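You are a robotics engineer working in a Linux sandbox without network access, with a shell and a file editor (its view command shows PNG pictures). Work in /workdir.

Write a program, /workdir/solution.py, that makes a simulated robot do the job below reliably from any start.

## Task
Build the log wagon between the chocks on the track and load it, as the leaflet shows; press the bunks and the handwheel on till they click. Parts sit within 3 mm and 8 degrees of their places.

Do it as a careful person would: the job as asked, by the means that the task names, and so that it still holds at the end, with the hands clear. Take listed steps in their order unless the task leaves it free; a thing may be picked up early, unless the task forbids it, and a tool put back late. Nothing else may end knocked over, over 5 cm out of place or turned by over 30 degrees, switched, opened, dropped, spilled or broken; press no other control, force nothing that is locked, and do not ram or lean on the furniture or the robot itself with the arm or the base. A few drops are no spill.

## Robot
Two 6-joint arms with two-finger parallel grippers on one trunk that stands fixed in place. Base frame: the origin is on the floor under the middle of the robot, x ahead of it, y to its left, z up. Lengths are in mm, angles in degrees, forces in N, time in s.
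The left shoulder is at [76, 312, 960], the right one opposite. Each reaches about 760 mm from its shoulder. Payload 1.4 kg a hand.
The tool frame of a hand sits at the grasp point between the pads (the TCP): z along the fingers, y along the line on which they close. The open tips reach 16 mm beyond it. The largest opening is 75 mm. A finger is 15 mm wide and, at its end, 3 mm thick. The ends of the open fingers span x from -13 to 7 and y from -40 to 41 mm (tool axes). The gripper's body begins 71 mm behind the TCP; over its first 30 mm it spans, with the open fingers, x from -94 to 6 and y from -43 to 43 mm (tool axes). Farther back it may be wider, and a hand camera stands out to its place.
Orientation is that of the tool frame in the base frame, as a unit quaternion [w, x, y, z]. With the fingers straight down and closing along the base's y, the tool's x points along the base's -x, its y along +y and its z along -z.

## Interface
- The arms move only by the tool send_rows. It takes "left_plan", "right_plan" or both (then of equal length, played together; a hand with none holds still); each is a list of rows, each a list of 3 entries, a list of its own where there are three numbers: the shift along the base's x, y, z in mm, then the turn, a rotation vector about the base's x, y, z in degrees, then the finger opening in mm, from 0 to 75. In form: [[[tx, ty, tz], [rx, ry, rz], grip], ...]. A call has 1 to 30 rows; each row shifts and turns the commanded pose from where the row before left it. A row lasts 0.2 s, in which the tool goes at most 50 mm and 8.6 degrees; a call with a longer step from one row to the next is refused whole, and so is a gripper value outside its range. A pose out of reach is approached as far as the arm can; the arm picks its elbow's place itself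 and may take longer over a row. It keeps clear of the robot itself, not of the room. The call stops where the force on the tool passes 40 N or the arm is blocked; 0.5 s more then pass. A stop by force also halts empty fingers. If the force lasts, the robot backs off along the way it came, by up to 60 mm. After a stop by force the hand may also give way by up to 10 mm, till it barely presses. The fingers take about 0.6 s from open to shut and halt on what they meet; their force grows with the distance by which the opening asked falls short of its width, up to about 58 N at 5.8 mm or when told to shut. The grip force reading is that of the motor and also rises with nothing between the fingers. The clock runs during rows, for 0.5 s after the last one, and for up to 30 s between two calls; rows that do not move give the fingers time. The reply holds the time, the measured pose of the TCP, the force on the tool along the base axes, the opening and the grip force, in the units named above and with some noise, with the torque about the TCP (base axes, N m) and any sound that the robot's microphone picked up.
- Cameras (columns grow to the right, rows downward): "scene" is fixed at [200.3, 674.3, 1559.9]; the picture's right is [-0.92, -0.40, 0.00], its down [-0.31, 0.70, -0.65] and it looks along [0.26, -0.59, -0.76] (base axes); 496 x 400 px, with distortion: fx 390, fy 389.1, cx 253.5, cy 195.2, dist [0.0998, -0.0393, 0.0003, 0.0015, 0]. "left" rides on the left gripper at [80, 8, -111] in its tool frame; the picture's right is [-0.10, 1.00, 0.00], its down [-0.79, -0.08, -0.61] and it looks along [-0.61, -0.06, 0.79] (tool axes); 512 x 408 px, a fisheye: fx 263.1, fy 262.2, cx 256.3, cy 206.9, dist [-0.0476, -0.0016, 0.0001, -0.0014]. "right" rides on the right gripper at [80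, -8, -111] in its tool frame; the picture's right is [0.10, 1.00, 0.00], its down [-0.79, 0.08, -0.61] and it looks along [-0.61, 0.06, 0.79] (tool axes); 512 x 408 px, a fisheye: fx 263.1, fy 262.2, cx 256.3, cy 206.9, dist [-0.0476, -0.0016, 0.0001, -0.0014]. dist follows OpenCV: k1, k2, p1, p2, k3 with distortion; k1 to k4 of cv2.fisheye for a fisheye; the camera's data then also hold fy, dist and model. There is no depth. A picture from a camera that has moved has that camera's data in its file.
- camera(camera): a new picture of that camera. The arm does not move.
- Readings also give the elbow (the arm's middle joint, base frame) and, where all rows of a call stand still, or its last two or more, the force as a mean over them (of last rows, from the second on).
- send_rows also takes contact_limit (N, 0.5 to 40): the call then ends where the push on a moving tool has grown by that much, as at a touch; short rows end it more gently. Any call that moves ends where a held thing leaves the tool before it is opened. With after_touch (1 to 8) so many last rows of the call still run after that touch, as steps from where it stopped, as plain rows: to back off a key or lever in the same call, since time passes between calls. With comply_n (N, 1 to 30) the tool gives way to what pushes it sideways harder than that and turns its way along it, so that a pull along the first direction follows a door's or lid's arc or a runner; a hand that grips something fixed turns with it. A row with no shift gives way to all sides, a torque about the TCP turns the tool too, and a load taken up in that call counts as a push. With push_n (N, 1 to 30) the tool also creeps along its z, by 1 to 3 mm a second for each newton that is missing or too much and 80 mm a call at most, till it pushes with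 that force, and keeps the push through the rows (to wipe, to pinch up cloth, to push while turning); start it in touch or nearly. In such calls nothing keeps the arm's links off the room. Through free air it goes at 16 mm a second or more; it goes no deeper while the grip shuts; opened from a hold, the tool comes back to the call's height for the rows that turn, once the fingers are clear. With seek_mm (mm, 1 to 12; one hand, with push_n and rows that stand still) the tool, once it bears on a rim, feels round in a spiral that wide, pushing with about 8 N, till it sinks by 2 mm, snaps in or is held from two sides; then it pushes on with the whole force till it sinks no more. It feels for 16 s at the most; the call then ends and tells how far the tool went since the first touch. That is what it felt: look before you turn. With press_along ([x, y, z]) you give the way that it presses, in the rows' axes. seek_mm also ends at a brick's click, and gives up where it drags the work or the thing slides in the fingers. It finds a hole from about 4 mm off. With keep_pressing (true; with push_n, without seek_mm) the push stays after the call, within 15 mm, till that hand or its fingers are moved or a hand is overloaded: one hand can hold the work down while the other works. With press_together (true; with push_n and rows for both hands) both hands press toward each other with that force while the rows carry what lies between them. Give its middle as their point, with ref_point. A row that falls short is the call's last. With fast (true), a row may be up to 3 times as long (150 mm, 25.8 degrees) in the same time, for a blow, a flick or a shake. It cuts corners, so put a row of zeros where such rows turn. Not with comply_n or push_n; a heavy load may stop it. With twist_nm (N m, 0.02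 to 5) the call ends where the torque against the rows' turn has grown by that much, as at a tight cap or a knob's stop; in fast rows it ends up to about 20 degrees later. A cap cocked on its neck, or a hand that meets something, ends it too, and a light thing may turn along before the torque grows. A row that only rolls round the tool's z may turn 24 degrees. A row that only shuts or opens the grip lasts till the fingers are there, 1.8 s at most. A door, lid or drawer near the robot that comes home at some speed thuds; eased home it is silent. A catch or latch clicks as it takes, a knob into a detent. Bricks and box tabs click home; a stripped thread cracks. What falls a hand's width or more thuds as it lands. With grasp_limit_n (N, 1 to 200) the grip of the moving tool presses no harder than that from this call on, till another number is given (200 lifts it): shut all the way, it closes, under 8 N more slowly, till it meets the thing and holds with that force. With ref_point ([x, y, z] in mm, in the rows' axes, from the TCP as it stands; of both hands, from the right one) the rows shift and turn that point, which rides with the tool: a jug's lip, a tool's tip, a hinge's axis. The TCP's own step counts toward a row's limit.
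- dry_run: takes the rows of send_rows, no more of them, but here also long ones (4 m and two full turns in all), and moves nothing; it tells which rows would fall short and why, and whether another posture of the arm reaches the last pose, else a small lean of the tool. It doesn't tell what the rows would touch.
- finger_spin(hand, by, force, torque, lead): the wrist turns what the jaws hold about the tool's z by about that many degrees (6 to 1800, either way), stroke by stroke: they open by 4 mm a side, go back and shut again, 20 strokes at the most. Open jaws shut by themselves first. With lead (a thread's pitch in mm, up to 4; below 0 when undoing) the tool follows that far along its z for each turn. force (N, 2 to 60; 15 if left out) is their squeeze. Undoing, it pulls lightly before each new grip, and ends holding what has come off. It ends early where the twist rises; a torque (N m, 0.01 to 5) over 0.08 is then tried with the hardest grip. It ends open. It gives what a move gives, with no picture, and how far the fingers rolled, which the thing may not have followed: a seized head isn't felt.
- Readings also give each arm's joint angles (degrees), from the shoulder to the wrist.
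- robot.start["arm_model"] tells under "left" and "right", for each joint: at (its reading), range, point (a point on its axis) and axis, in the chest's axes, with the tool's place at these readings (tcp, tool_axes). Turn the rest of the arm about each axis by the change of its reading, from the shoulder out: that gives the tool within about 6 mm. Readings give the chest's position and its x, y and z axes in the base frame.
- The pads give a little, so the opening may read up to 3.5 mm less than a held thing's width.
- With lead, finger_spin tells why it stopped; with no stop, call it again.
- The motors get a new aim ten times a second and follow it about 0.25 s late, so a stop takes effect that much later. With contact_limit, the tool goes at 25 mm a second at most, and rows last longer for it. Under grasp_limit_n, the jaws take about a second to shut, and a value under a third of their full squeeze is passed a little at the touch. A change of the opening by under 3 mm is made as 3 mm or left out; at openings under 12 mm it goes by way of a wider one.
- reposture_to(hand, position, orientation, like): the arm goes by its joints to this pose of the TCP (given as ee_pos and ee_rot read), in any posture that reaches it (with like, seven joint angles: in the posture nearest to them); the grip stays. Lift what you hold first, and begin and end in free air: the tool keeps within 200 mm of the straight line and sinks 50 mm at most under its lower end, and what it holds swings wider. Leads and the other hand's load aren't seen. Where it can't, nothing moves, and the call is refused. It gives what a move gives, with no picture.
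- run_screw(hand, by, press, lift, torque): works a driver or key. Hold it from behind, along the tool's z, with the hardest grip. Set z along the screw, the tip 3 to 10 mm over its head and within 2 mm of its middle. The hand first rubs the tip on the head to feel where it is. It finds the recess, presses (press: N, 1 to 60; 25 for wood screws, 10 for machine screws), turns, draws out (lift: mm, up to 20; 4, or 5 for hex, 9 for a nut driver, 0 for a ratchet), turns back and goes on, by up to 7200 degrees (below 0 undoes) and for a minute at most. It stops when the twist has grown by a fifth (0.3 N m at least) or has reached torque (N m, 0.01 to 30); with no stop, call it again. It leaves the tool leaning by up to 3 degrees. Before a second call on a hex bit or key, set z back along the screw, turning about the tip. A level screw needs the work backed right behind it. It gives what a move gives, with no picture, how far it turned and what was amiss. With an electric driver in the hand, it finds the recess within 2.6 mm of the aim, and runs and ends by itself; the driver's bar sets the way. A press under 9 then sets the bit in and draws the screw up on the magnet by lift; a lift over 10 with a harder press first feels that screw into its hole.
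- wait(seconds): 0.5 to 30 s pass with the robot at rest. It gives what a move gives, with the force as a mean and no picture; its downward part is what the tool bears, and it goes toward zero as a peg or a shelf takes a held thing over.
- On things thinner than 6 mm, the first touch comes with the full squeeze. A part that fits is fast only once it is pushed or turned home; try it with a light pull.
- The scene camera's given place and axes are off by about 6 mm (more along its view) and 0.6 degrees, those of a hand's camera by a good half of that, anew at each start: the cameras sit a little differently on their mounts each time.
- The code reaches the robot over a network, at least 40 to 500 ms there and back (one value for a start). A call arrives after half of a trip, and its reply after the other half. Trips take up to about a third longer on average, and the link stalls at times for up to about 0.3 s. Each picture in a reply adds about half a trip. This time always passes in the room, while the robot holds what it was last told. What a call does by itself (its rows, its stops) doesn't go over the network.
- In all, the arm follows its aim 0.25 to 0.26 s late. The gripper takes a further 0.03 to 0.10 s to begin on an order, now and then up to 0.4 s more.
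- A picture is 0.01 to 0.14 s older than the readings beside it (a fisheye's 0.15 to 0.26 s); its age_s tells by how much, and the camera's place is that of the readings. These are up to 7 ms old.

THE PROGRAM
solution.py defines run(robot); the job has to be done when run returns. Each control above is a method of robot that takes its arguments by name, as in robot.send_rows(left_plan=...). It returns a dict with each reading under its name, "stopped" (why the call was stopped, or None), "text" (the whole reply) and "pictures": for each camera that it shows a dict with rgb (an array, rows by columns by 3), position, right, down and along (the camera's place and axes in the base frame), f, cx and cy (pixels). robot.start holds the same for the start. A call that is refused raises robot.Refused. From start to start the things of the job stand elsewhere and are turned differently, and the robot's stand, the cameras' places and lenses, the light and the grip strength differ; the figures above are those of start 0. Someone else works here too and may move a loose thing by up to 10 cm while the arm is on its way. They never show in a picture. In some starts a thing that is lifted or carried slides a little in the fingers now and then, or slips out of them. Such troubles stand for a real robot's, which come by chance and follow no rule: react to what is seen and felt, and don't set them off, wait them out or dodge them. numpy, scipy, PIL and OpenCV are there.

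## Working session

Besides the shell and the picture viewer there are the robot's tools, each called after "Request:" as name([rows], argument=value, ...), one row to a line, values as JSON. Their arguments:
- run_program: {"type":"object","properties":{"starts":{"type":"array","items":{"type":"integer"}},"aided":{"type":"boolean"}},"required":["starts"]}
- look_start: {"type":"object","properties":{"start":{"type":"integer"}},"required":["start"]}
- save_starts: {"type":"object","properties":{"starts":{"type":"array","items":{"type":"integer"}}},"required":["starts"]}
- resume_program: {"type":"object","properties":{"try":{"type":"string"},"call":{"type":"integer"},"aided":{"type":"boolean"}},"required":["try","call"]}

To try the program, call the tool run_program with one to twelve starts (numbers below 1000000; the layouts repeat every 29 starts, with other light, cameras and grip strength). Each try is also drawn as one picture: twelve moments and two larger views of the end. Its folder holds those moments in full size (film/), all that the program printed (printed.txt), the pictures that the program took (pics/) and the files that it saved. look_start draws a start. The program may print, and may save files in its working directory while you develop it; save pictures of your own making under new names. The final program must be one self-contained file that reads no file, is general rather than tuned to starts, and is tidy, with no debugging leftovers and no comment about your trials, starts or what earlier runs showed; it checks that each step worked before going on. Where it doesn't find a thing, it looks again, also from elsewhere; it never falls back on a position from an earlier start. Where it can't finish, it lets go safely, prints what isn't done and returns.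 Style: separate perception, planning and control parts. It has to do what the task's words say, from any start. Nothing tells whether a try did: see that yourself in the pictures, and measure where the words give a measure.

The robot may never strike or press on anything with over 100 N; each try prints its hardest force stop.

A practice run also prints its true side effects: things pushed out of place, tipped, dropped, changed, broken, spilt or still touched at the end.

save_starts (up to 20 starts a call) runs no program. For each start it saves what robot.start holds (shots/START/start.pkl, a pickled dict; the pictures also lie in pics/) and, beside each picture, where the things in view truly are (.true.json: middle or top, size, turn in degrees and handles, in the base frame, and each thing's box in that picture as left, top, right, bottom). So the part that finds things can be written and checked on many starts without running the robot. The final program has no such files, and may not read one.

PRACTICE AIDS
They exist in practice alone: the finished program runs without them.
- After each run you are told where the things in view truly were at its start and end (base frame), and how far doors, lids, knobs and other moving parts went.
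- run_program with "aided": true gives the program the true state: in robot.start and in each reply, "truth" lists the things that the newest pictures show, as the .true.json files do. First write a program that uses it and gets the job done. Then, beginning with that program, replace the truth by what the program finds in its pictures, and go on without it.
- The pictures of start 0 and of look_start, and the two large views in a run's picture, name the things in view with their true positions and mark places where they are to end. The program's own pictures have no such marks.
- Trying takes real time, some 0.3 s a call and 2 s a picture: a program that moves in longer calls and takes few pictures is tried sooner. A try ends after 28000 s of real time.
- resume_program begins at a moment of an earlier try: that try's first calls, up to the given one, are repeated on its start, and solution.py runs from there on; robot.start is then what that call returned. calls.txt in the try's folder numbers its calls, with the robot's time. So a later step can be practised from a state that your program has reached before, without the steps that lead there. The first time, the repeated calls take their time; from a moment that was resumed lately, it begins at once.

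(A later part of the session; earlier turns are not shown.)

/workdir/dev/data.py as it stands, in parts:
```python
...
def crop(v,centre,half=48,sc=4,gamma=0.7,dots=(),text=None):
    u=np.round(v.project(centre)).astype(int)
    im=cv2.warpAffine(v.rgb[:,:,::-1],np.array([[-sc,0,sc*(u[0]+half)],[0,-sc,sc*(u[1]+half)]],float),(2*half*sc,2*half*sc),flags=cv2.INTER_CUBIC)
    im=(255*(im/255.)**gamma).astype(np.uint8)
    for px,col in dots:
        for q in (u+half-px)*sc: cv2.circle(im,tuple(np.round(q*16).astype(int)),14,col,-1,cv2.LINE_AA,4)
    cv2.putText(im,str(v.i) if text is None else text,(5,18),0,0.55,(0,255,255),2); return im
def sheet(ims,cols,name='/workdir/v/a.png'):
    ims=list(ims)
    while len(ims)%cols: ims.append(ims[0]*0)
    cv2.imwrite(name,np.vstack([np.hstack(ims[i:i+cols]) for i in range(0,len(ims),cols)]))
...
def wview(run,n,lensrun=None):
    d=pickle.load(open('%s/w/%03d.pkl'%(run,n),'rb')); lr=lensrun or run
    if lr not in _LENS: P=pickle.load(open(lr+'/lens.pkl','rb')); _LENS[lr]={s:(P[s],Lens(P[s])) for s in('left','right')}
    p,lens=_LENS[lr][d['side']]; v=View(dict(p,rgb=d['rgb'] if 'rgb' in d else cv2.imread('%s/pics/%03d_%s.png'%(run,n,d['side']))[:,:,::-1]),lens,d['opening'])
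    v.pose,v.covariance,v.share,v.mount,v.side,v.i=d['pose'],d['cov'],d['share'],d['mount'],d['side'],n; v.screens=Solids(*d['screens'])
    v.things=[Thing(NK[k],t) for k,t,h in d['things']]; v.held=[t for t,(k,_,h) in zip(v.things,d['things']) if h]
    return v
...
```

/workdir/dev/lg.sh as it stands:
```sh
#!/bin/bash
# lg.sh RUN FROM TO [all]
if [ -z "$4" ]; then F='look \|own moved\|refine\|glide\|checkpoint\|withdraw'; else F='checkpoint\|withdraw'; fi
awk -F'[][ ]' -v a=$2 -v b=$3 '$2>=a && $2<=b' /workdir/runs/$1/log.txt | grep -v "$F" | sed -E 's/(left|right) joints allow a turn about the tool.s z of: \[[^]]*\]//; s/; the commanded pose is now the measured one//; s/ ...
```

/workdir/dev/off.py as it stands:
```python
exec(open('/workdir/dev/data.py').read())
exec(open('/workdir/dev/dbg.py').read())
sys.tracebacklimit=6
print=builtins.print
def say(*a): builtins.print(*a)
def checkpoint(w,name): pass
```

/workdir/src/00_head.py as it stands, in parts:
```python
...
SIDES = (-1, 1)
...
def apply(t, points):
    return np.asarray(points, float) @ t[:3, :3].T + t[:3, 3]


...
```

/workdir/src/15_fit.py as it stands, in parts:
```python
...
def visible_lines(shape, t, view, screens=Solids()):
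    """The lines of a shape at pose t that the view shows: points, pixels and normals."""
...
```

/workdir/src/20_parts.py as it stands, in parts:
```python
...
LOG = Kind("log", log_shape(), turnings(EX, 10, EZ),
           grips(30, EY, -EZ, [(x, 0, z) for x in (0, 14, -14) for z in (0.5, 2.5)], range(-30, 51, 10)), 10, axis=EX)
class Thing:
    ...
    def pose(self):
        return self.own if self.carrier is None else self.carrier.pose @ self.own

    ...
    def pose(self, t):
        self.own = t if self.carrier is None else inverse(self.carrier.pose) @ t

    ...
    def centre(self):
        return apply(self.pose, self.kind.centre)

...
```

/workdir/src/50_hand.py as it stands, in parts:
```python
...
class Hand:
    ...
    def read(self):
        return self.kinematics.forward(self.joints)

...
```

```bash
cd /workdir && W=170 dev/lg.sh 059_start43 1065 1215 a | grep -v "(track)" | grep -E " log |look|PLAN|let_go" | head -90; cat dev/ov.py | head -20
```

```text
1065 look 1064 left share 0.95 innov [ 0.13 -0.12 -1.31 0.1 -0.05 0.02] doubt 0.30
1065 look 1065 right share 0.93 innov [ 0. 0.03 0.02 -0.01 -0.01 -0. ] doubt 0.43
1065 log 0.55/108 0.62/90 own moved [-0.15 2.29 -0.53 -0. -0.69 -0.2 ] at [556.93 149.87 844.33]
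1065 run RESULT far log [-0.14 1.14 -0.16] 0.4
1065 PLAN near log [ 550.94 -122.14 766.7 ] right cost 4.9 take [ 0.04 0.48 -0.87] 46 put [ 0.56 0.5 -0.66] 38 stage None 5.9s
1069 look 1069 right share 0.92 innov [ 1.68 -2.12 2.09 0.23 -0.14 -0.38] doubt 0.43
1069 log 0.62/109 own moved [ 0.83 -1.67 -0.11 0.22 0.01 0.61] at [ 551.77 -123.8 766.59]
1072 look 1072 right share 0.90 innov [-0.44 0.02 -0.44 -0.11 0.01 0.12] doubt 0.30
1072 log 0.57/108 own moved [ 0.36 -16.79 -1.31 0.28 0.01 0.1 ] at [ 552.14 -140.6 765.28]
1077 look 1077 right share 0.91 innov [-0.12 1.3 0.37 0.07 -0.12 0.12] doubt 0.27
1077 log 0.51/98 own moved [-0.22 -0.36 -0.12 0.2 0. 0.06] at [ 551.78 -140.97 765.15]
1079 look 1079 right share 0.93 innov [-0.01 -0.14 -0.89 -0.14 0.07 -0.04] doubt 0.31
1079 log 0.46/98 own moved [ 0.1 0.01 0.16 0.03 -0.07 0.04] at [ 550.38 -141.59 790.16]
1084 look 1083 right share 0.96 innov [-1.63 2.9 -0.93 -0.06 -0.08 0.47] doubt 0.45
1084 look 1084 left share 0.79 innov [-0.09 0.3 1.54 -0.4 -0.22 -0.1 ] doubt 0.67
1084 log 0.47/97 0.56/89 own moved [ 0.21 0.03 0.38 0.07 -0.68 0.11] at [531.96 148.66 900.43]
1088 look 1087 right share 0.97 innov [ 2.37 -1.96 0.67 -0.03 -0.16 -0.28] doubt 0.36
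1088 look 1088 left share 0.77 innov [-0.07 0.07 0.03 0.03 0.02 -0.02] doubt 0.56
1088 log 0.35/95 0.47/67 own moved [-0.26 -0.14 -0.4 0.15 -0.46 0.11] at [530.12 148.19 864.97]
1107 look 1106 right share 0.97 innov [ 0.19 -0.45 -0.52 -0.11 -0.02 -0. ] doubt 0.32
1107 look 1107 left share 0.75 innov [ 0.03 -0.08 0.31 -0.05 0. -0.06] doubt 0.54
1107 log 0.44/86 0.40/68 own moved [-0.06 0.1 -0.14 -0.12 1.04 -0.12] at [524.65 149.79 849.5 ]
1114 look 1113 right share 0.96 innov [-0.15 0. 0.02 -0.02 0.01 0.06] doubt 0.26
1114 look 1114 left share 0.77 innov [ 0.72 -0.24 -0.25 0.05 0.09 -0.03] doubt 0.44
1114 log 0.45/88 0.42/68 own moved [-0.03 -0.02 -0.05 0.04 0.13 0.05] at [525.07 150.84 846.35]
1116 let_go [ 4.7 5. -1.1]
1118 look 1117 right share 0.97 innov [ 0.06 0.47 -0.23 0.01 0.03 -0.04] doubt 0.30
1118 look 1118 left share 0.75 innov [0.19 0.36 0.02 0.07 0. 0.09] doubt 0.48
1118 log 0.51/87 0.51/96 own moved [-0.6 -0.8 -2.23 -0.02 1.4 1.06] at [524.3 151.42 844.02]
1118 run RESULT near log [-1.18 -0.76 -0.47] 0.8
1118 PLAN top log [ 606.49 -120.59 766.88] right cost 1.3 take [ 0.18 0.5 -0.85] 46 put [-0.43 0.25 -0.87] 42 stage [339.19 58.93 756.62] 1.6s
1122 look 1122 right share 0.94 innov [ 1.01 -3.22 1.78 0.1 0.01 -0.37] doubt 0.30
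1122 log 0.70/109 own moved [ 0.84 -1.7 -0.11 -0.3 -0.01 0.46] at [ 607.33 -122.29 766.77]
1125 look 1125 right share 0.95 innov [-0.02 3.37 0.88 0.13 -0.3 0.23] doubt 0.24
1125 log 0.60/107 own moved [ 0.26 -8.49 -0.7 2.11 0.06 0.23] at [ 607.59 -130.77 766.07]
1132 look 1132 right share 0.94 innov [ 0.24 -0.7 -0.27 -0.01 0.06 -0.01] doubt 0.23
1132 log 0.50/96 own moved [ 0.23 0.45 0.2 0.26 -0.01 -0.26] at [ 608.21 -130.31 766.36]
1134 look 1134 right share 0.96 innov [-0.16 -0.1 -1.17 -0.05 0.09 -0.05] doubt 0.23
1134 log 0.47/97 own moved [ 0. -0.09 0.01 0.09 -0.14 0.16] at [ 606.99 -130.7 789.31]
1137 look 1137 right share 0.97 innov [-0.39 -0.18 -1.45 -0.23 0.06 -0.31] doubt 0.25
1137 log 0.53/98 own moved [-0.2 0.03 -0.32 -0.13 0.38 -0.26] at [338.66 60.72 778.83]
1139 look 1139 right share 0.95 innov [ 1.07 -0.16 -0.01 0.02 -0.06 -0.09] doubt 0.22
1139 log 0.50/98 own moved [-0.08 -0.04 -0.12 -0.01 0.09 -0. ] at [340.6 57.42 763.19]
1148 let_go [ 1.1 0.8 -2. ]
1149 look 1149 right share 0.97 innov [ 2.14 -1.72 -1. -0.01 -0.11 -0.29] doubt 0.23
1149 log 0.75/109 own moved [-6.11 2.11 0.46 -0.17 -0.3 -0.2 ] at [331.77 62.55 757.08]
1149 PLAN top log [331.77 62.55 757.08] left cost 0.3 take [ 0.01 -0. -1. ] 46 put [ 0.18 -0. -0.98] 38 stage None 0.2s
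1154 look 1154 left share 0.95 innov [-0.44 0.83 -0.29 0.31 -0.21 -0.09] doubt 0.37
1154 log 0.79/95 own moved [-1.74 0.59 -0.05 0.54 0.93 0.05] at [330.03 63.14 757.03]
1157 look 1157 left share 0.94 innov [ 0.73 0.69 0.51 -0.02 0.02 0.09] doubt 0.34
1157 log 0.77/91 own moved [-0.26 -0.12 -0. -0.24 -0.41 -0.08] at [329.77 63.02 757.02]
1163 look 1163 left share 0.94 innov [ 0.07 -0.1 0.07 0.03 -0.02 -0.04] doubt 0.30
1163 log 0.68/73 own moved [-0.09 0.04 -0.01 0.45 0.34 0.03] at [329.56 62.86 757.01]
1165 look 1165 left share 0.94 innov [ 0.43 -0.89 -0.57 -0.22 -0.06 -0.1 ] doubt 0.33
1165 log 0.78/74 own moved [-0.01 -0.03 -0.05 0. 0. 0.11] at [327.83 62.36 782.47]
1170 look 1169 left share 0.95 innov [ 0.85 0.52 0.95 0.15 -0.05 0.03] doubt 0.49
1170 look 1170 right share 0.84 innov [-1.38 1.68 -0.9 -0.22 -0. 0.31] doubt 0.74
1170 log 0.67/73 0.76/94 own moved [ 0.01 0.04 -0.29 -0. -0.8 -0.04] at [540.27 152.22 899.49]
1173 look 1172 left share 0.95 innov [-0.43 -0.12 -0.54 0.01 0.12 -0.02] doubt 0.39
1173 look 1173 right share 0.86 innov [-0.01 0.14 0.09 -0.02 -0.13 -0. ] doubt 0.61
1173 log 0.51/73 0.75/93 own moved [-0. -0.05 0.12 -0.01 0.08 0.01] at [538.55 149.16 887.06]
1183 look 1182 left share 0.96 innov [ 0.32 0.21 0.12 -0.03 -0.07 0.07] doubt 0.37
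1183 look 1183 right share 0.86 innov [-0.11 0.17 -0.16 -0.02 -0.02 0.03] doubt 0.57
1183 log 0.72/73 0.72/93 own moved [ 0.03 0.04 -0.23 -0.01 0.06 -0.02] at [540.53 150.56 887.83]
1201 look 1200 left share 0.96 innov [-0.25 -0.29 -0.12 -0.06 0.07 -0.13] doubt 0.35
1201 look 1201 right share 0.83 innov [ 0.16 -0.08 -0.04 -0. -0.03 -0.06] doubt 0.56
1201 log 0.66/73 0.68/79 own moved [-0.03 0.03 0.33 0. 0.07 0.06] at [540.87 149.12 875.3 ]
1205 look 1204 left share 0.95 innov [ 0.16 -0.11 0.33 -0.03 -0.05 0.07] doubt 0.33
1205 look 1205 right share 0.83 innov [ 0.03 0. -0.11 -0. -0.01 -0.03] doubt 0.55
1205 log 0.67/74 0.55/83 own moved [-0. -0.04 0.03 -0.01 0.11 0. ] at [539.81 149.3 872.57]
1207 let_go [ 0.7 0.4 -1.4]
1209 look 1208 left share 0.95 innov [ 0.51 0.14 -0.48 -0.02 -0.06 -0.09] doubt 0.38
1209 look 1209 right share 0.83 innov [ 0.05 -0.15 -0.1 0.02 -0.01 -0.02] doubt 0.54
1209 log 0.58/95 0.75/52 own moved [ 0.21 0.59 -3.58 0.03 0.01 -0.12] at [540.44 148.97 868.93]
1209 run RESULT top log [ 0.72 -0.26 -1.15] 0.1
1215 look 1214 left share 0.92 innov [-0.04 -0.8 0.92 0.02 -0.08 -0.24] doubt 0.42
1215 look 1215 right share 0.92 innov [-1.22 1.67 0.21 -0.18 -0.03 0.34] doubt 0.63
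1215 log 0.68/93 0.65/95 own moved [-0.05 0.65 -0.28 -0.01 0.21 0.12] at [540.46 149.41 868.56]
1215 log 0.28/58 0.48/50 own moved [ 1.19 -0.18 -0.16 0. 0.33 -0.29] at [523.86 150.06 843.58]
1215 log MISSING own moved [ 0. 0. 0. -0. 0. 0.] at [556.73 150.12 844.22]
1215 PRINT last look: the log is not where it was
import sys,glob,cv2,numpy as np
d=sys.argv[1]; names=sys.argv[2:]; fs=sorted(glob.glob(d+'/o/*.jpg'))
cols=4; scale=0.8
sel=[]
for n in names:
    if n.startswith('c'): cols=int(n[1:]); continue
    if n.startswith('s'): scale=float(n[1:]); continue
    a,b=(n.split('-')+[n])[:2]; sel+=[f for f in fs if int(a)<=int(f.split('/')[-1][:-4])<=int(b)]
ims=[cv2.resize(cv2.imread(f),None,fx=scale,fy=scale,interpolation=cv2.INTER_AREA) for f in (sel or fs)]
cols=min(cols,len(ims))
while len(ims)%cols: ims.append(ims[0]*0)
cv2.imwrite('/workdir/v/a.png',np.vstack([np.hstack(ims[i:i+cols]) for i in range(0,len(ims),cols)]))
```

```bash
cd /workdir && cat dev/show.py; rm -f v/a.png; python3 dev/show.py s1.0 c3 runs/059_start43 1069 1072 1077 1083 1084 1118
```

```text
exec(open('/workdir/dev/off.py').read())
import glob
ims=[]; sc=0.75; cols=3
for a in sys.argv[1:]:
    if a[0]=='s': sc=float(a[1:]); continue
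    if a[0]=='c': cols=int(a[1:]); continue
    if a[0]=='r': run='/workdir/'+a; ns=np.array(sorted(int(os.path.basename(f)[:-4]) for f in glob.glob(run+'/w/*.pkl'))); lr=run if os.path.exists(run+'/lens.pkl') else sorted(glob.glob('/workdir/runs/*_'+run.split('_')[-1]+'/lens.pkl'))[-1].rsplit('/',1)[0]; continue
    n=ns[ns>=int(a)][0]; v=wview(run,n,lr)
    dots=[(visible_lines(t.kind.shape,t.pose,v)[1][::2],(0,0,255) if t in v.held else (255,255,0)) for t in v.things if t.kind not in LANDMARKS and np.linalg.norm(t.centre-v.pose[:3,3])<400]
    ims.append(upright(v,sc,0.7,dots=dots))
sheet(ims,cols)
```

View /workdir/v/a.png

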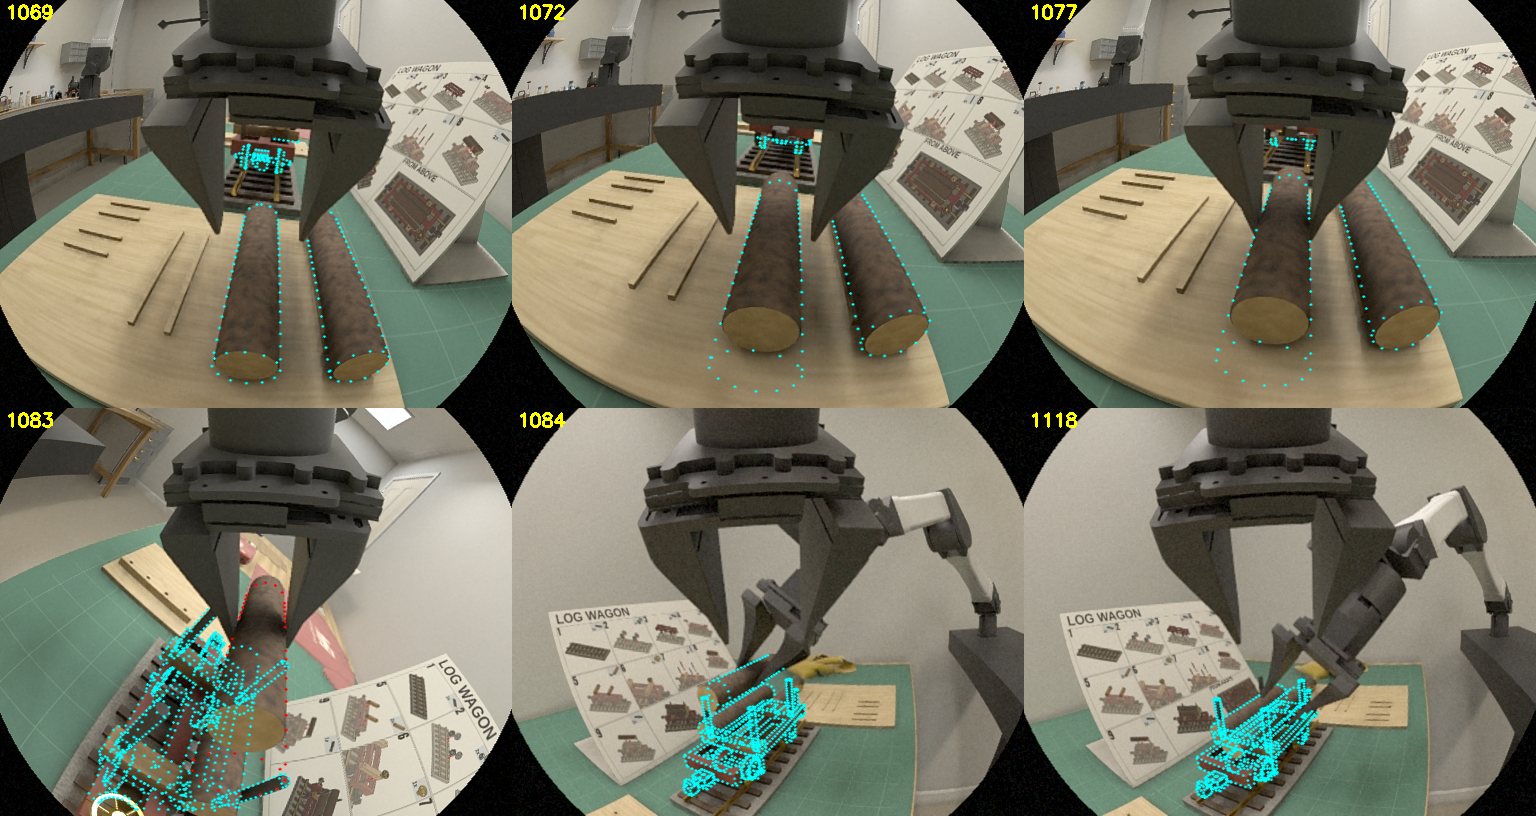

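```bash
cd /workdir && cat src/15_fit.py; cat dev/data.py | cut -c1-200
```

```text
# ======================================================================================================
# Perception: fitting shapes to the edges in pictures
# ======================================================================================================

def sample(image, pixels):
    """The image's values at an array of pixels that has two dimensions."""
    pixels = pixels.astype(np.float32)
    return cv2.remap(image, pixels[..., 0], pixels[..., 1], cv2.INTER_LINEAR, borderMode=cv2.BORDER_REPLICATE)


def in_picture(view, points, tangents):
    """Pixels and unit normals of lines in the picture, and which of them the picture shows."""
    pixels = view.project(points)
    normals = unit(view.project(points + 0.5 * tangents) - pixels)[:, ::-1] * [-1, 1]
    return pixels, normals, view.shows(pixels)


def nearest_edges(view, pixels, normals, reach):
    """How far along each normal the likeliest edge lies (px), and how clear it is (0 to 1)."""
    offsets = np.arange(-reach - 1, reach + 1.01, 0.5)
    line = pixels[:, None] + offsets[:, None] * normals[:, None]
    side = normals[:, None, ::-1] * [-1, 1]
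    profile = sum(sample(view.tone, line + k * side) for k in (-1, 0, 1)) / 3
    slope = np.linalg.norm(profile[:, 2:] - profile[:, :-2], axis=2)
    strength = slope / (0.03 * profile[:, 1:-1].mean(2) + view.noise)
    offsets, middle = offsets[2:-2], slope[:, 1:-1]
    peak = (middle >= slope[:, :-2]) & (middle > slope[:, 2:])
    merit = peak * np.sqrt(strength[:, 1:-1]) * np.exp(-(offsets / reach) ** 2)
    best, rows = merit.argmax(1), np.arange(len(pixels))
    a, b, c = slope[rows, best], slope[rows, best + 1], slope[rows, best + 2]
    fine = 0.25 * (a - c) / np.minimum(a - 2 * b + c, -1e-6)
    clear = np.clip((strength[rows, best + 1] - 0.7) / 1.8, 0, 1) * (merit[rows, best] > 0)
    return offsets[best] + np.clip(fine, -0.3, 0.3), clear


def pixel_jacobian(view, points, pixels, normals, pivot):
    """How far lines move along their normals (px) when their points are nudged about the pivot."""
    moved = view.project(points[:, None] + 0.1 * np.eye(3)) - pixels[:, None]
    gradient = (moved * normals[:, None]).sum(2) / 0.1
    return np.c_[gradient, np.cross(points - pivot, gradient)]


def visible_lines(shape, t, view, screens=Solids()):
    """The lines of a shape at pose t that the view shows: points, pixels and normals."""
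    eye = view.pose[:3, 3]
    points, tangents = shape.outline(apply(inverse(t), eye))
    points, tangents = apply(t, points), tangents @ t[:3, :3].T
    pixels, normals, shown = in_picture(view, points, tangents)
    if not isinstance(shape, Fingers):
        shown &= ~view.fingers_hide(points)
        shown[shown] = ~(view.screens + screens).hides(points[shown], eye, skin=-0.4)
    return points[shown], pixels[shown], normals[shown]


def spread_prior(spread, about_pose=np.eye(4)):
    """Information matrix from standard deviations (mm, degrees) along and about the axes of a pose."""
    weights = 1 / (np.array(spread, float) * [1, 1, 1, *[np.pi / 180] * 3]) ** 2
    lever = np.eye(6)
    lever[:3, 3:] = np.cross(about_pose[:3, 3], np.eye(3))
    local = np.kron(np.eye(2), about_pose[:3, :3].T) @ lever
    return local.T @ np.diag(weights) @ local


class Fit:
    """A fitted pose, with the share of the shape's lines that the pictures bear out."""

    def __init__(self, t, support=0.0, count=0, information=np.zeros((6, 6))):
        self.pose, self.support, self.count, self.information, self.merit = t, support, count, information, support


def edge_terms(shape, t, view, reach, screens):
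    """For each visible line: how it moves with the shape, how far off its edge lies, and how clear that is."""
    points, pixels, normals = visible_lines(shape, t, view, screens)
    if not len(points):
        return np.zeros((0, 6)), np.zeros(0), np.zeros(0)
    jac = pixel_jacobian(view, points, pixels, normals, t[:3, 3])
    if not isinstance(shape, Fingers) and np.ptp(shape.hull, axis=0).max() < 160:
        # The size of a small thing in a picture is too unsure to tell how far it is.
        sight = unit(points.mean(0) - view.pose[:3, 3])
        jac -= np.outer(jac[:, :3] @ sight, np.r_[sight, np.cross(points.mean(0) - t[:3, 3], sight)])
    return jac, *nearest_edges(view, pixels, normals, reach)


def support(jac, offset, clear, step):
    return (clear * np.exp(-((offset - jac @ step) / 0.8) ** 2)).sum() / (len(offset) + 5)


def robust_step(jac, offset, clear, reach, prior, pull):
    """The step that brings the lines onto their edges, the information gained, and the lines' support."""
    step = np.zeros(len(prior))
    for width in (reach, 0.5 * reach, 0.3 * reach):
        weight = clear / (1 + ((offset - jac @ step) / width) ** 2) ** 2
        information = jac.T @ (jac * weight[:, None])
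        step = np.linalg.solve(information + prior, jac.T @ (weight * offset) + pull)
    return step, information, support(jac, offset, clear, step)


def fit_shape(shape, t, views, prior, reaches=(5, 4, 3, 2, 1.5, 1.5), screens=Solids(), anchor=None):
    """Moves the shape onto the edges of the views, held by the prior at the anchor (or where it began)."""
    anchor = t if anchor is None else anchor
    result = Fit(t)
    for reach in reaches:
        jac, offset, clear = map(np.concatenate, zip(*(edge_terms(shape, t, view, reach, screens) for view in views)))
        if len(offset) < 8:
            return Fit(t)
        step, information, share = robust_step(jac, offset, clear, reach, prior, prior @ difference(anchor, t))
        t = nudged(t, step)
        result = Fit(t, share, len(offset), information)
    return result


def best_fit(shape, guesses, views, prior, screens, merit, anchor=None):
    """The fit of most merit that starts from one of the guesses."""
    fits = sorted((fit_shape(shape, guess, views[:3], prior, (5, 4, 3, 2), screens, anchor) for guess in guesses), key=merit)
    return max((fit_shape(shape, fit.pose, views, prior, (3, 2, 1.5), screens, anchor) for fit in fits[-3:]), key=merit)


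def adjust(priors, views, screens, reaches=(5, 4, 3, 2, 1.5, 1.5)):
    """Moves things and cameras together until the things' lines lie on the pictures' edges.

    priors tells for each thing how firmly it is held to its place on its carrier, which may be a view or
    another of the things. Gives each thing's Fit; the views get their new poses and covariances."""
    nodes = [*views, *priors]
    part = {node: slice(6 * k, 6 * k + 6) for k, node in enumerate(nodes)}
    prior = linalg.block_diag(*(np.linalg.inv(view.covariance) for view in views), *priors.values())
    anchors = {view: view.pose for view in views} | {thing: thing.own for thing in priors}

    def motion(node, point):
        """How the unknowns move what rides with a node, as a nudge about a point."""
        matrix = np.zeros((6, len(prior)))
        while node is not None:
            if node in part:
                matrix[:, part[node]] = np.eye(6)
                matrix[:3, part[node]][:, 3:] = np.cross(point - node.pose[:3, 3], np.eye(3))
            node = getattr(node, "carrier", None)
        return matrix

    for reach in reaches:
        terms = {}
        for thing, view in itertools.product(priors, views):
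            t = thing.pose
            jac, offset, clear = edge_terms(thing.kind.shape, t, view, reach, screens[thing])
            terms[thing, view] = jac @ (motion(thing, t[:3, 3]) - motion(view, t[:3, 3])), offset, clear
        pull = np.concatenate([difference(node.pose @ inverse(getattr(node, "own", node.pose)) @ anchors[node], node.pose)
                               for node in nodes])
        step, information, _ = robust_step(*map(np.concatenate, zip(*terms.values())), reach, prior, prior @ pull)
        for node in nodes:
            node.pose = nudged(node.pose, step[part[node]])
    covariance = np.linalg.inv(information + prior)
    for view in views:
        own = np.linalg.inv(view.covariance)
        view.covariance = combined(own, np.linalg.inv(covariance[part[view], part[view]]) - own)
    fits = {}
    for thing in priors:
        shown = [terms[thing, view] for view in views]
        fits[thing] = Fit(thing.pose, support(*map(np.concatenate, zip(*shown)), step), sum(len(term[1]) for term in shown))
        fits[thing].each = [(round(support(*term, step), 2), len(term[1])) for term in shown]
    return fits
exec(open('/workdir/dev/load.py').read())
def load_views(path):
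    D=pickle.load(open(path,'rb')); V=[]; lens={}
    for i,d in enumerate(D['views']):
        if d['side'] not in lens: lens[d['side']]=Lens(d['picture'])
        v=View(d['picture'],lens[d['side']],d['opening']); v.pose,v.covariance,v.share,v.mount=d['pose'],d['cov'],d['share'],d['mount']; v.side=d['side']; v.tag=d['tag']; v.i=i; V.append(v)
    return D,V
def upright(v,scale=1.0,gamma=0.8,text=None,dots=()):
    im=v.rgb[:,:,::-1]; im=(255*(im/255.)**gamma).astype(np.uint8)
    im=cv2.resize(cv2.rotate(im,cv2.ROTATE_180),None,fx=scale,fy=scale,interpolation=cv2.INTER_AREA if scale<1 else cv2.INTER_CUBIC)
    for px,col in dots:
        for q in ([511,407]-px+.5)*scale-.5: cv2.circle(im,tuple(np.round(q*16).astype(int)),12,col,-1,cv2.LINE_AA,4)
    cv2.putText(im,str(v.i) if text is None else text,(5,18),0,0.6,(0,255,255),2); return im
def crop(v,centre,half=48,sc=4,gamma=0.7,dots=(),text=None):
    u=np.round(v.project(centre)).astype(int)
    im=cv2.warpAffine(v.rgb[:,:,::-1],np.array([[-sc,0,sc*(u[0]+half)],[0,-sc,sc*(u[1]+half)]],float),(2*half*sc,2*half*sc),flags=cv2.INTER_CUBIC)
    im=(255*(im/255.)**gamma).astype(np.uint8)
    for px,col in dots:
        for q in (u+half-px)*sc: cv2.circle(im,tuple(np.round(q*16).astype(int)),14,col,-1,cv2.LINE_AA,4)
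    cv2.putText(im,str(v.i) if text is None else text,(5,18),0,0.55,(0,255,255),2); return im
def sheet(ims,cols,name='/workdir/v/a.png'):
    ims=list(ims)
    while len(ims)%cols: ims.append(ims[0]*0)
    cv2.imwrite(name,np.vstack([np.hstack(ims[i:i+cols]) for i in range(0,len(ims),cols)]))
KINDS={'wheelset':WHEELSET,'wagon frame':FRAME,'knuckle coupler':COUPLER,'stake':STAKE,'log':LOG,'log bunk':BUNK,'brake handwheel':HANDWHEEL,'chocked track':TRACK,'wagon frame board':FRAME_BOARD,'whee
def offset(D): return np.r_[wrapped(D['origin']-[-8.5,-5],50),0]
def truth_things(D):
    out=[]
    for t in D['truth']:
        k=KINDS.get(t['name'])
        if k is None: continue
        h=k.shape.hull; c=(h.min(0)+h.max(0))/2; R=about(EZ,t['yaw'])
        out.append((k,pose(np.array(t['centre'])+offset(D)-R@c,R),t))
    return out
NK={k.name:k for k in list(globals().values()) if isinstance(k,Kind)}
_LENS={}
def wview(run,n,lensrun=None):
    d=pickle.load(open('%s/w/%03d.pkl'%(run,n),'rb')); lr=lensrun or run
    if lr not in _LENS: P=pickle.load(open(lr+'/lens.pkl','rb')); _LENS[lr]={s:(P[s],Lens(P[s])) for s in('left','right')}
    p,lens=_LENS[lr][d['side']]; v=View(dict(p,rgb=d['rgb'] if 'rgb' in d else cv2.imread('%s/pics/%03d_%s.png'%(run,n,d['side']))[:,:,::-1]),lens,d['opening'])
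    v.pose,v.covariance,v.share,v.mount,v.side,v.i=d['pose'],d['cov'],d['share'],d['mount'],d['side'],n; v.screens=Solids(*d['screens'])
    v.things=[Thing(NK[k],t) for k,t,h in d['things']]; v.held=[t for t,(k,_,h) in zip(v.things,d['things']) if h]
    return v
def load_find(path):
    d=pickle.load(open(path,'rb')); run=os.path.dirname(os.path.dirname(path))
    return d,NK[d['kind']],[wview(run,n) for n in d['views']],Solids(*d['others'])
```

```bash
cd /workdir && for s in 29 38 39 37 40 41 43 44; do echo "== $s"; awk '/PLAN (far|near|top) log/{p=1} p' runs/059_start$s/log.txt | grep -E "lower 2|RESULT|let_go|PRINT" | sed -E 's/ +/ /g; s/^\[([0-9]+) [0-9]+s\]/\1/' | cut -c1-90 | paste -sd' ' | sed -E 's/(RESULT [a-z]+ log \[[^]]*\] [0-9.]+)/\1\n/g' | cut -c1-260 | head -4; done
```

```text
== 29
904 let_go [ 0.4 1.3 -2.5] 951 lower 2 [0.37 0.72 1.82] 0.2 [0.5 0. 1.1] 953 let_go [ 5.9 -1.1 -0.6] 955 run RESULT far log [ 1.06 1.06 -0.14] 0.6
 1009 lower 2 [0.32 0.39 2.01] 0.8 [0.9 0. 0.3] 1011 let_go [ 3.9 3.4 -0.4] 1013 run RESULT near log [-2.9 0.26 0.21] 0.8
 1039 let_go [ 0.2 0.2 -2.2] 1085 lower 2 [0.1 0.17 1.4 ] 0.2 [ 4.2 -0.3 0.7] 1087 let_go [-0.3 0.4 -0.5] 1089 run RESULT top log [-0.31 0.38 -0.32] 0.8
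 1108 PRINT near log: no hand has room to put it in 1108 PRINT near log: no hand has room to put it in 1108 PRINT near log: no hand has room to put it in 1108 PRINT near log: no hand has room to put it in 1108 PRINT near log: no hand has room to put it in 1108
== 38
843 lower 2 [-0.79 0.49 1.95] 0.5 [-3.4 -2.8 0.7] 845 let_go [ 1.9 0.3 -2.4] 847 run RESULT far log [-0.1 0.69 -0.47] 0.2
 893 lower 2 [ 0.25 -0.55 0.99] 0.3 [-3.3 -2.5 0.9] 895 let_go [ 3.9 2.9 -0.5] 897 run RESULT near log [-0.67 -1.42 -0.27] 0.2
 940 lower 2 [ 0.89 -0.43 0.24] 0.8 [2.1 1.8 0.9] 942 let_go [-0.4 1.3 -1.8] 944 run RESULT top log [ 3.15 -0.64 -0.2 ] 0.3
 1002 lower 2 [ 0.35 0.08 -0.21] 1.4 [ 2.2 -0.5 0.9] 1004 let_go [ 0.1 0.4 -2. ] 1006 run RESULT top log [-0.54 -0.44 -1.28] 0.5
== 39
1058 let_go [ 0.6 -0.4 -1.8] 1076 PRINT far log: the left arm was stopped: stopped in row 15 (left hand): the held thin 1124 lower 2 [-0.08 -0.46 1.77] 0.1 [-4.2 0.1 0. ] 1126 let_go [ 3.3 -1.2 -1.1] 1128 run RESULT far log [-0.22 -2.46 0.4 ] 1.4
 1182 lower 2 [-0.41 0.16 2.18] 0.9 [-2.8 -2.6 0.5] 1184 let_go [ 3.9 4.9 -2.1] 1186 run RESULT near log [-2.16 -0.67 -0.46] 0.1
 1211 let_go [-0.7 0. -1.7] 1262 lower 2 [0.51 0.47 2.18] 1.1 [ 1.5 -0.1 0.3] 1264 let_go [ 2.1 -0.3 -1.2] 1266 run RESULT top log [ 0.53 -1.5 -0.32] 1.1
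 1280 PRINT The wagon is built and loaded. 1280 PRINT calls 1280 cpu 295
== 37
946 lower 2 [0.48 0.08 2.4 ] 1.0 [0.6 1. 1.3] 948 let_go [ 2.6 0.8 -1.7] 950 run RESULT far log [ 1.07 -1.51 -0.3 ] 0.4
 993 lower 2 [-0.38 0.54 2.06] 0.8 [ 0. -2. 0.6] 995 let_go [ 3.4 4.5 -1.9] 997 run RESULT near log [-0.9 0.37 -0.14] 0.7
 1047 lower 2 [-0.14 0.28 1.21] 1.1 [-7.2 -3.1 0. ] 1049 let_go [ 1.1 -0.5 -2.3] 1051 run RESULT top log [-0.36 -0.3 0.07] 1.0
 1065 PRINT The wagon is built and loaded. 1065 PRINT calls 1065 cpu 232
== 40
1088 lower 2 [0.67 0.1 1.76] 0.2 [2.4 2.8 1.6] 1090 let_go [ 6.8 3.8 -1.5] 1092 run RESULT far log [ 0.45 0.07 -0.29] 0.6
 1154 lower 2 [ 0.1 -0.3 0.57] 0.3 [-4.2 -4.4 -0.4] 1156 let_go [ 4.8 4.7 -0.9] 1158 run RESULT near log [ 0.2 1.54 -0.12] 0.3
 1182 let_go [ 0.8 0.2 -1.9] 1231 lower 2 [-0.27 -0.27 2.14] 0.9 [-2. 1.5 0.2] 1233 let_go [ 0.4 -0.4 -1.8] 1235 run RESULT top log [ 0.15 0.59 -0.19] 1.4
 1249 PRINT The wagon is built and loaded. 1249 PRINT calls 1249 cpu 290
== 41
956 lower 2 [0.42 0.37 2.5 ] 0.3 [-0.1 0. 1.4] 958 let_go [-0.4 0.9 -1.9] 960 run RESULT far log [-1.12 -1.27 -0.32] 0.3
 1017 lower 2 [ 0.45 -0.22 0.86] 0.6 [-3.6 -4.2 1.1] 1019 let_go [ 3.1 3.6 -1.7] 1021 run RESULT near log [0.19 0.06 0.11] 0.5
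 1097 lower 2 [1.05 1.12 0.48] 0.9 [3.6 1.7 2.1] 1107 lower 2 [-0.33 0.06 1.53] 0.8 [-4.9 -3.8 0.8] 1109 let_go [-0.4 0.4 -3.2] 1111 run RESULT top log [-0.06 1.24 -0.36] 0.7
 1125 PRINT The wagon is built and loaded. 1125 PRINT calls 1125 cpu 259
== 43
1061 lower 2 [ 0.01 -1.15 0.37] 0.6 [ 1.7 -0.5 3.6] 1063 let_go [ 0.7 0.3 -2. ] 1065 run RESULT far log [-0.14 1.14 -0.16] 0.4
 1114 lower 2 [-0.59 0.04 1.76] 1.0 [-0.5 -1.6 1.5] 1116 let_go [ 4.7 5. -1.1] 1118 run RESULT near log [-1.18 -0.76 -0.47] 0.8
 1148 let_go [ 1.1 0.8 -2. ] 1205 lower 2 [ 0.51 -0.85 2.44] 0.2 [1.2 0.1 0.3] 1207 let_go [ 0.7 0.4 -1.4] 1209 run RESULT top log [ 0.72 -0.26 -1.15] 0.1
 1215 PRINT last look: the log is not where it was 1222 PRINT far log: no hand has room to put it in 1222 PRINT far log: no hand has room to put it in 1222 PRINT far log: no hand has room to put it in 1222 PRINT far log: no hand has room to put it in 1222 PRIN
== 44
789 lower 2 [ 0.32 -0.99 2.37] 0.1 [-5.6 0.6 -1.1] 791 let_go [ 0.9 -0.1 -2.3] 793 run RESULT far log [ 0.28 -0.05 0.26] 0.2
 807 PRINT near log: the right arm was stopped: stopped in row 6 (right hand): the held thi 830 PRINT near log: the right arm was stopped: stopped in row 13 (right hand): the held th 862 let_go [ 3.3 3. -1.3] 906 lower 2 [-0.2 -0.7 1.93] 0.2 [-2.1 1.8 0.6] 908
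 940 let_go [ 0.9 -0.4 -2.3] 954 PRINT top log: the left arm was stopped: stopped in row 6 (left hand): the held thing  1004 lower 2 [-1.48 0.23 0.95] 0.7 [-0.3 0.4 0.8] 1018 lower 2 [0.13 0.11 4.8 ] 1.2 [-0.3 -0.1 1.5] 1020 let_go [-0.3 0. -1.5] 1022 run RESU
 1036 PRINT The wagon is built and loaded. 1036 PRINT calls 1036 cpu 359
```

```bash
cd /workdir && cat > /tmp/l1.py <<'E'
import sys; a=sys.argv[1:]; sys.argv=['x']
exec(open('/workdir/dev/off.py').read())
run=a[0]; ims=[]
for n in map(int,a[1:]):
    v=wview(run,n)
    logs=[t for t in v.things if t.kind is LOG and t.centre[2]>800]
    eye=v.pose[:3,3]
    ends=[apply(logs[0].pose,(75*s,0,0)) for s in SIDES]; end=min(ends,key=lambda e:np.linalg.norm(e-eye))
    dots=[(visible_lines(t.kind.shape,t.pose,v)[1],(0,0,255) if t in v.held else (255,255,0)) for t in logs]
    ims.append(crop(v,end,64,3,0.7,dots))
sheet(ims,4)
E
rm -f v/a.png; python /tmp/l1.py runs/059_start43 1064 1065 1083 1084 1106 1107 1117 1118 1169 1170 1208 1209 2>&1 | tail -5
```

```text
(no output)
```

View /workdir/v/a.png

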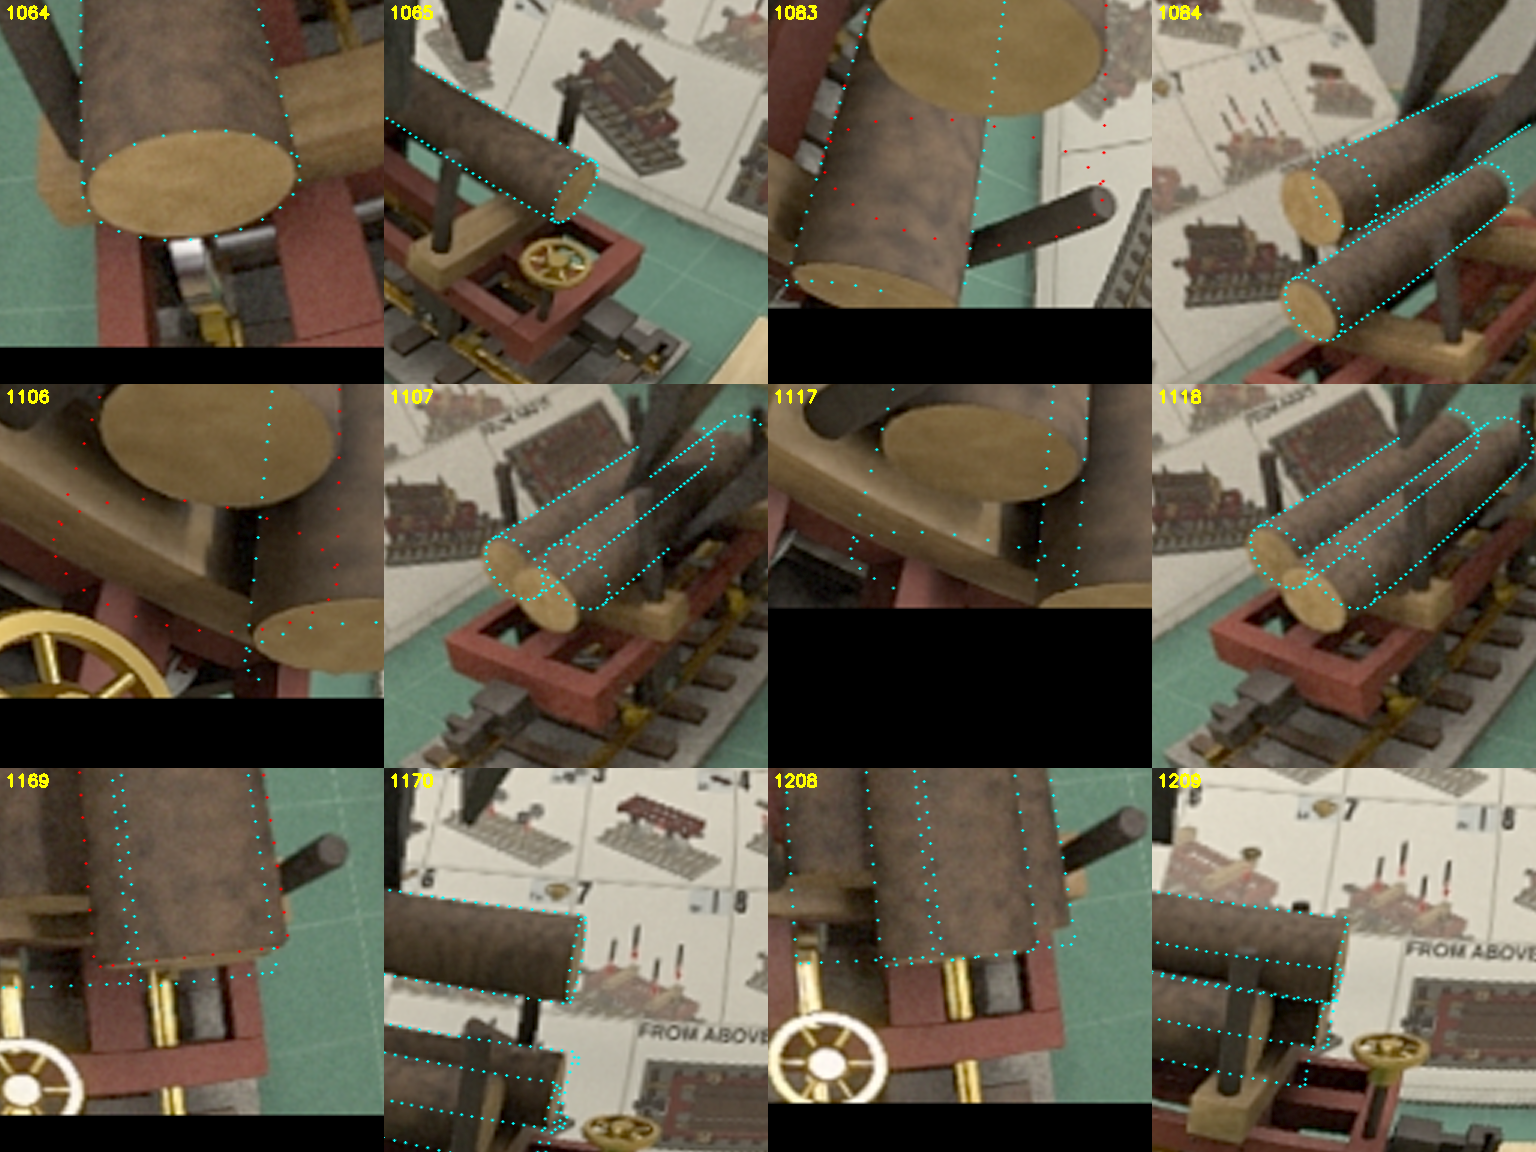

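```bash
cd /workdir && W=175 dev/lg.sh 059_start32 718 870 a | grep -v "(track)" | grep -vE "^[0-9]+ (frame|wheelset) " | cut -c1-175 | head -75
```

```text
718 look 717 right share 0.65 innov [ 0.11 -0.09 -0.49 0.01 0.07 -0.02] doubt 0.28
718 look 718 left share 0.93 innov [-0. -0.19 0.09 -0.06 0.01 0.05] doubt 0.34
718 bunk 0.80/114 0.64/121 own moved [ 1.07 0.39 1.14 -0.03 -0.42 -0.32] at [600.97 -7.17 815.85]
718 run RESULT right bunk [0.19 0.13 0.39] 0.5
718 PLAN handwheel [714.02 237.88 748.59] left cost 2.3 take [ 0.74 -0. -0.67] 42 put [ 0.72 -0.26 -0.64] 34 stage None 0.1s
722 look 722 left share 0.88 innov [ 0.02 0.7 0.84 0.05 0.05 -0.04] doubt 0.23
722 handwheel 0.53/140 own moved [-0.76 -0.16 -0.11 -0.84 -0.17 0.5 ] at [713. 237.74 741.99]
725 look 725 left share 0.00 innov [ 0.17 -0.8 -0.31 -0.06 0.04 0.01] doubt 0.37
725 handwheel 0.61/119 own moved [-0.38 0.2 -0.11 0.63 -0.5 -0.29] at [712.62 237.94 741.87]
728 glide left left -1.2 off [-0.46 -0.13] F [-7. 0.5 1.9] 3 calls
730 look 730 left share 0.87 innov [-0.55 0.18 -0.19 0. 0.01 -0. ] doubt 0.28
730 handwheel 0.64/111 own moved [ 0.61 0.25 1.02 -0.13 -0.05 0.02] at [713.23 237.93 742.9 ]
732 look 732 left share 0.85 innov [-0.17 -0.2 -0.29 -0.07 -0.03 -0.09] doubt 0.22
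732 handwheel 0.62/117 own moved [ 0.07 0.01 0.05 0.13 0.06 -0.16] at [713.71 238.08 765.15]
732 take opening 24.2
737 look 736 left share 0.00 innov [ 1.28 0.34 -1.64 0.45 -0.03 -0.03] doubt 0.44
737 look 737 right share 0.78 innov [0.05 0.32 1.44 0.22 0.09 0.12] doubt 0.65
737 handwheel 0.61/103 0.43/29 own moved [ 0. -0.05 0.03 -0.29 0.15 0.34] at [576.51 -53.08 863.47]
740 look 739 left share 0.00 innov [-0.4 0.01 -0.09 0.08 -0.07 -0.02] doubt 0.36
740 look 740 right share 0.79 innov [ 0.29 -0.09 -0.32 -0.1 0.11 -0.07] doubt 0.53
740 handwheel 0.51/121 0.46/23 own moved [ 0.55 -0.07 0.53 0.14 -0.5 -0.15] at [573.54 -53.61 851.85]
743 glide left left 0.0 off [-0.76 -0.68] F [ 4.1 -3.3 -0.2] 3 calls
749 glide left left -1.3 off [-0.53 1.18] F [-0.3 0.9 -0.6] 6 calls
753 look 752 left share 0.00 innov [ 0.12 -0.31 0.1 0. -0.07 -0.04] doubt 0.35
753 look 753 right share 0.78 innov [-0.08 0.13 0.39 0.06 0.08 0.03] doubt 0.50
753 handwheel 0.54/122 0.26/26 own moved [-0.2 0.05 0.11 0.13 -1.05 -0.12] at [574. -53.24 853.94]
758 glide left left -1.3 off [-0.21 -0.48] F [-0.4 0.4 0.5] 5 calls
759 glide left left 0.2 off [-0.58 0.12] F [ 1.6 -0.8 1.5] 1 calls
759 align [-0.12 -0.58 8.71] 1.4
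765 glide left left 0.1 off [0.11 0.41] F [-3.8 3.8 0.6] 6 calls
767 look 766 left share 0.00 innov [-0.1 0.35 0.08 0.04 -0.01 0.05] doubt 0.33
767 look 767 right share 0.77 innov [-0.04 0.03 -0.47 -0.08 0.03 0.02] doubt 0.50
767 handwheel 0.57/122 0.30/24 own moved [-0.02 -0.07 0.07 -0.03 -0.26 0.05] at [574.53 -52.56 842.42]
767 lower 3.5 [-0.85 -0.03 3.86] 1.5 [-3.8 3.8 0.6]
769 glide left left 0.2 off [-0.53 0.6 ] F [-0.7 1. 0.8] 2 calls
771 look 770 left share 0.00 innov [ 0.16 -0.33 0.56 -0.04 -0.11 -0.06] doubt 0.32
771 look 771 right share 0.81 innov [0.13 0.13 0.13 0.02 0.01 0.02] doubt 0.48
771 handwheel 0.58/122 0.49/24 own moved [-0.06 0.1 0.02 -0.07 -0.25 0.08] at [574.28 -53.06 841.33]
771 lower 2 [-0.35 -0.24 2.89] 1.7 [-0.7 1. 0.8]
773 let_go [-1.1 0.4 -2.2]
775 look 774 left share 0.00 innov [ 0.21 0.32 -0.99 -0.05 0.1 0.08] doubt 0.38
775 look 775 right share 0.79 innov [-0.1 0.05 -0.03 0.01 0.01 0.01] doubt 0.48
775 handwheel 0.26/135 0.44/131 own moved [ 0.64 -6.95 -4.57 -4.86 0.64 -0.02] at [567.17 -53.79 836.96]
775 run RESULT handwheel [ 0.28 -7.2 -1.69] 3.2
778 look 778 left share 0.81 innov [-0.01 -0.28 -0.1 0.19 -0.12 -0.17] doubt 0.89
780 look 780 left share 0.89 innov [ 0.05 0.67 -0.15 0. -0.06 -0.12] doubt 0.64
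782 look 782 left share 0.00 innov [ 0.52 0.32 -0.83 0.35 0.03 0.06] doubt 0.73
785 look 785 right share 0.87 innov [-0.11 0.62 0.3 -0.27 -0.06 0.15] doubt 0.60
787 look 787 right share 0.00 innov [ 0.36 -0.09 -0.39 -0.14 -0.06 -0.08] doubt 0.68
789 look 789 right share 0.94 innov [ 0.38 -0.66 -0.1 -0.09 -0.02 -0.06] doubt 0.63
789 refine handwheel [568.23 -52.39 843.02] s0.25 p-0.01 up 1.00 5 0.2s
789 FIND handwheel 1 6 views -> [] 1
789 refine handwheel [574.6 -53.41 822.36] s0.62 p0.60 up 1.00 5 1.5s
789 refine handwheel [574.59 -53.42 822.36] s0.62 p0.60 up 1.00 5 1.4s
789 FIND handwheel 1 6 views -> [array([574.59, -53.42, 822.36])] 0
789 search [574.34 -53.46 815.87]
789 PLAN handwheel [574.59 -53.42 822.36] right cost 0.5 take [ 0.35 0.32 -0.88] 42 put [ 0.38 0.32 -0.87] 34 stage None 0.1s
792 look 792 right share 0.93 innov [ 0.4 -0.84 0.24 0.1 -0.09 0.05] doubt 0.33
792 handwheel 0.72/121 own moved [-0.2 -0.49 -0.04 -0.24 -0.47 0.18] at [574.13 -53.94 815.83]
795 look 795 right share 0.92 innov [ 0.4 -0.09 0.08 0.04 -0.08 -0. ] doubt 0.27
795 handwheel 0.67/124 own moved [ 0.11 -0.13 -0. -0.52 -0.39 0.32] at [574.25 -54.08 815.83]
798 glide right left -0.7 off [0.27 0.23] F [-5.9 -2.6 1.1] 3 calls
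800 look 800 right share 0.92 innov [ 0.12 0.3 0.54 0.08 -0.04 -0.04] doubt 0.25
800 handwheel 0.63/116 own moved [-0.12 -0.14 -0.09 0.03 0.03 0.06] at [574.11 -54.19 815.74]
802 look 802 right share 0.93 innov [-0.24 -0.31 -0.97 -0.12 0.08 0. ] doubt 0.29
802 handwheel 0.61/136 own moved [-0.07 0.3 -0.05 -0.26 -0.29 0.16] at [573.35 -54.45 837.41]
802 take opening 24.6
806 look 805 right share 0.93 innov [-0.04 0.55 0.28 -0.2 -0.01 0.08] doubt 0.32
806 look 806 left share 0.90 innov [ 0.31 0.37 0.97 0.23 -0.19 -0.08] doubt 0.59
806 handwheel 0.52/134 0.31/19 own moved [-0.11 0.1 0.09 0.03 -0.67 -0.01] at [572.12 -53.96 864.24]
809 look 808 right share 0.93 innov [ 0.12 0.13 0.73 0.01 0.01 -0.02] doubt 0.28
809 look 809 left share 0.84 innov [-0.27 -0. -0.15 0.03 0.01 -0.01] doubt 0.48
809 handwheel 0.55/134 0.18/12 own moved [-0.17 0.17 -0.07 -0.35 -0.6 0.2 ] at [576.38 -51.56 857.23]
813 glide right left -0.7 off [-0.18 -0.21] F [2.4 1.7 0.4] 4 calls
817 glide right left -1.7 off [-0.37 -0.4 ] F [-1.8 -0.5 -0.5] 4 calls
```

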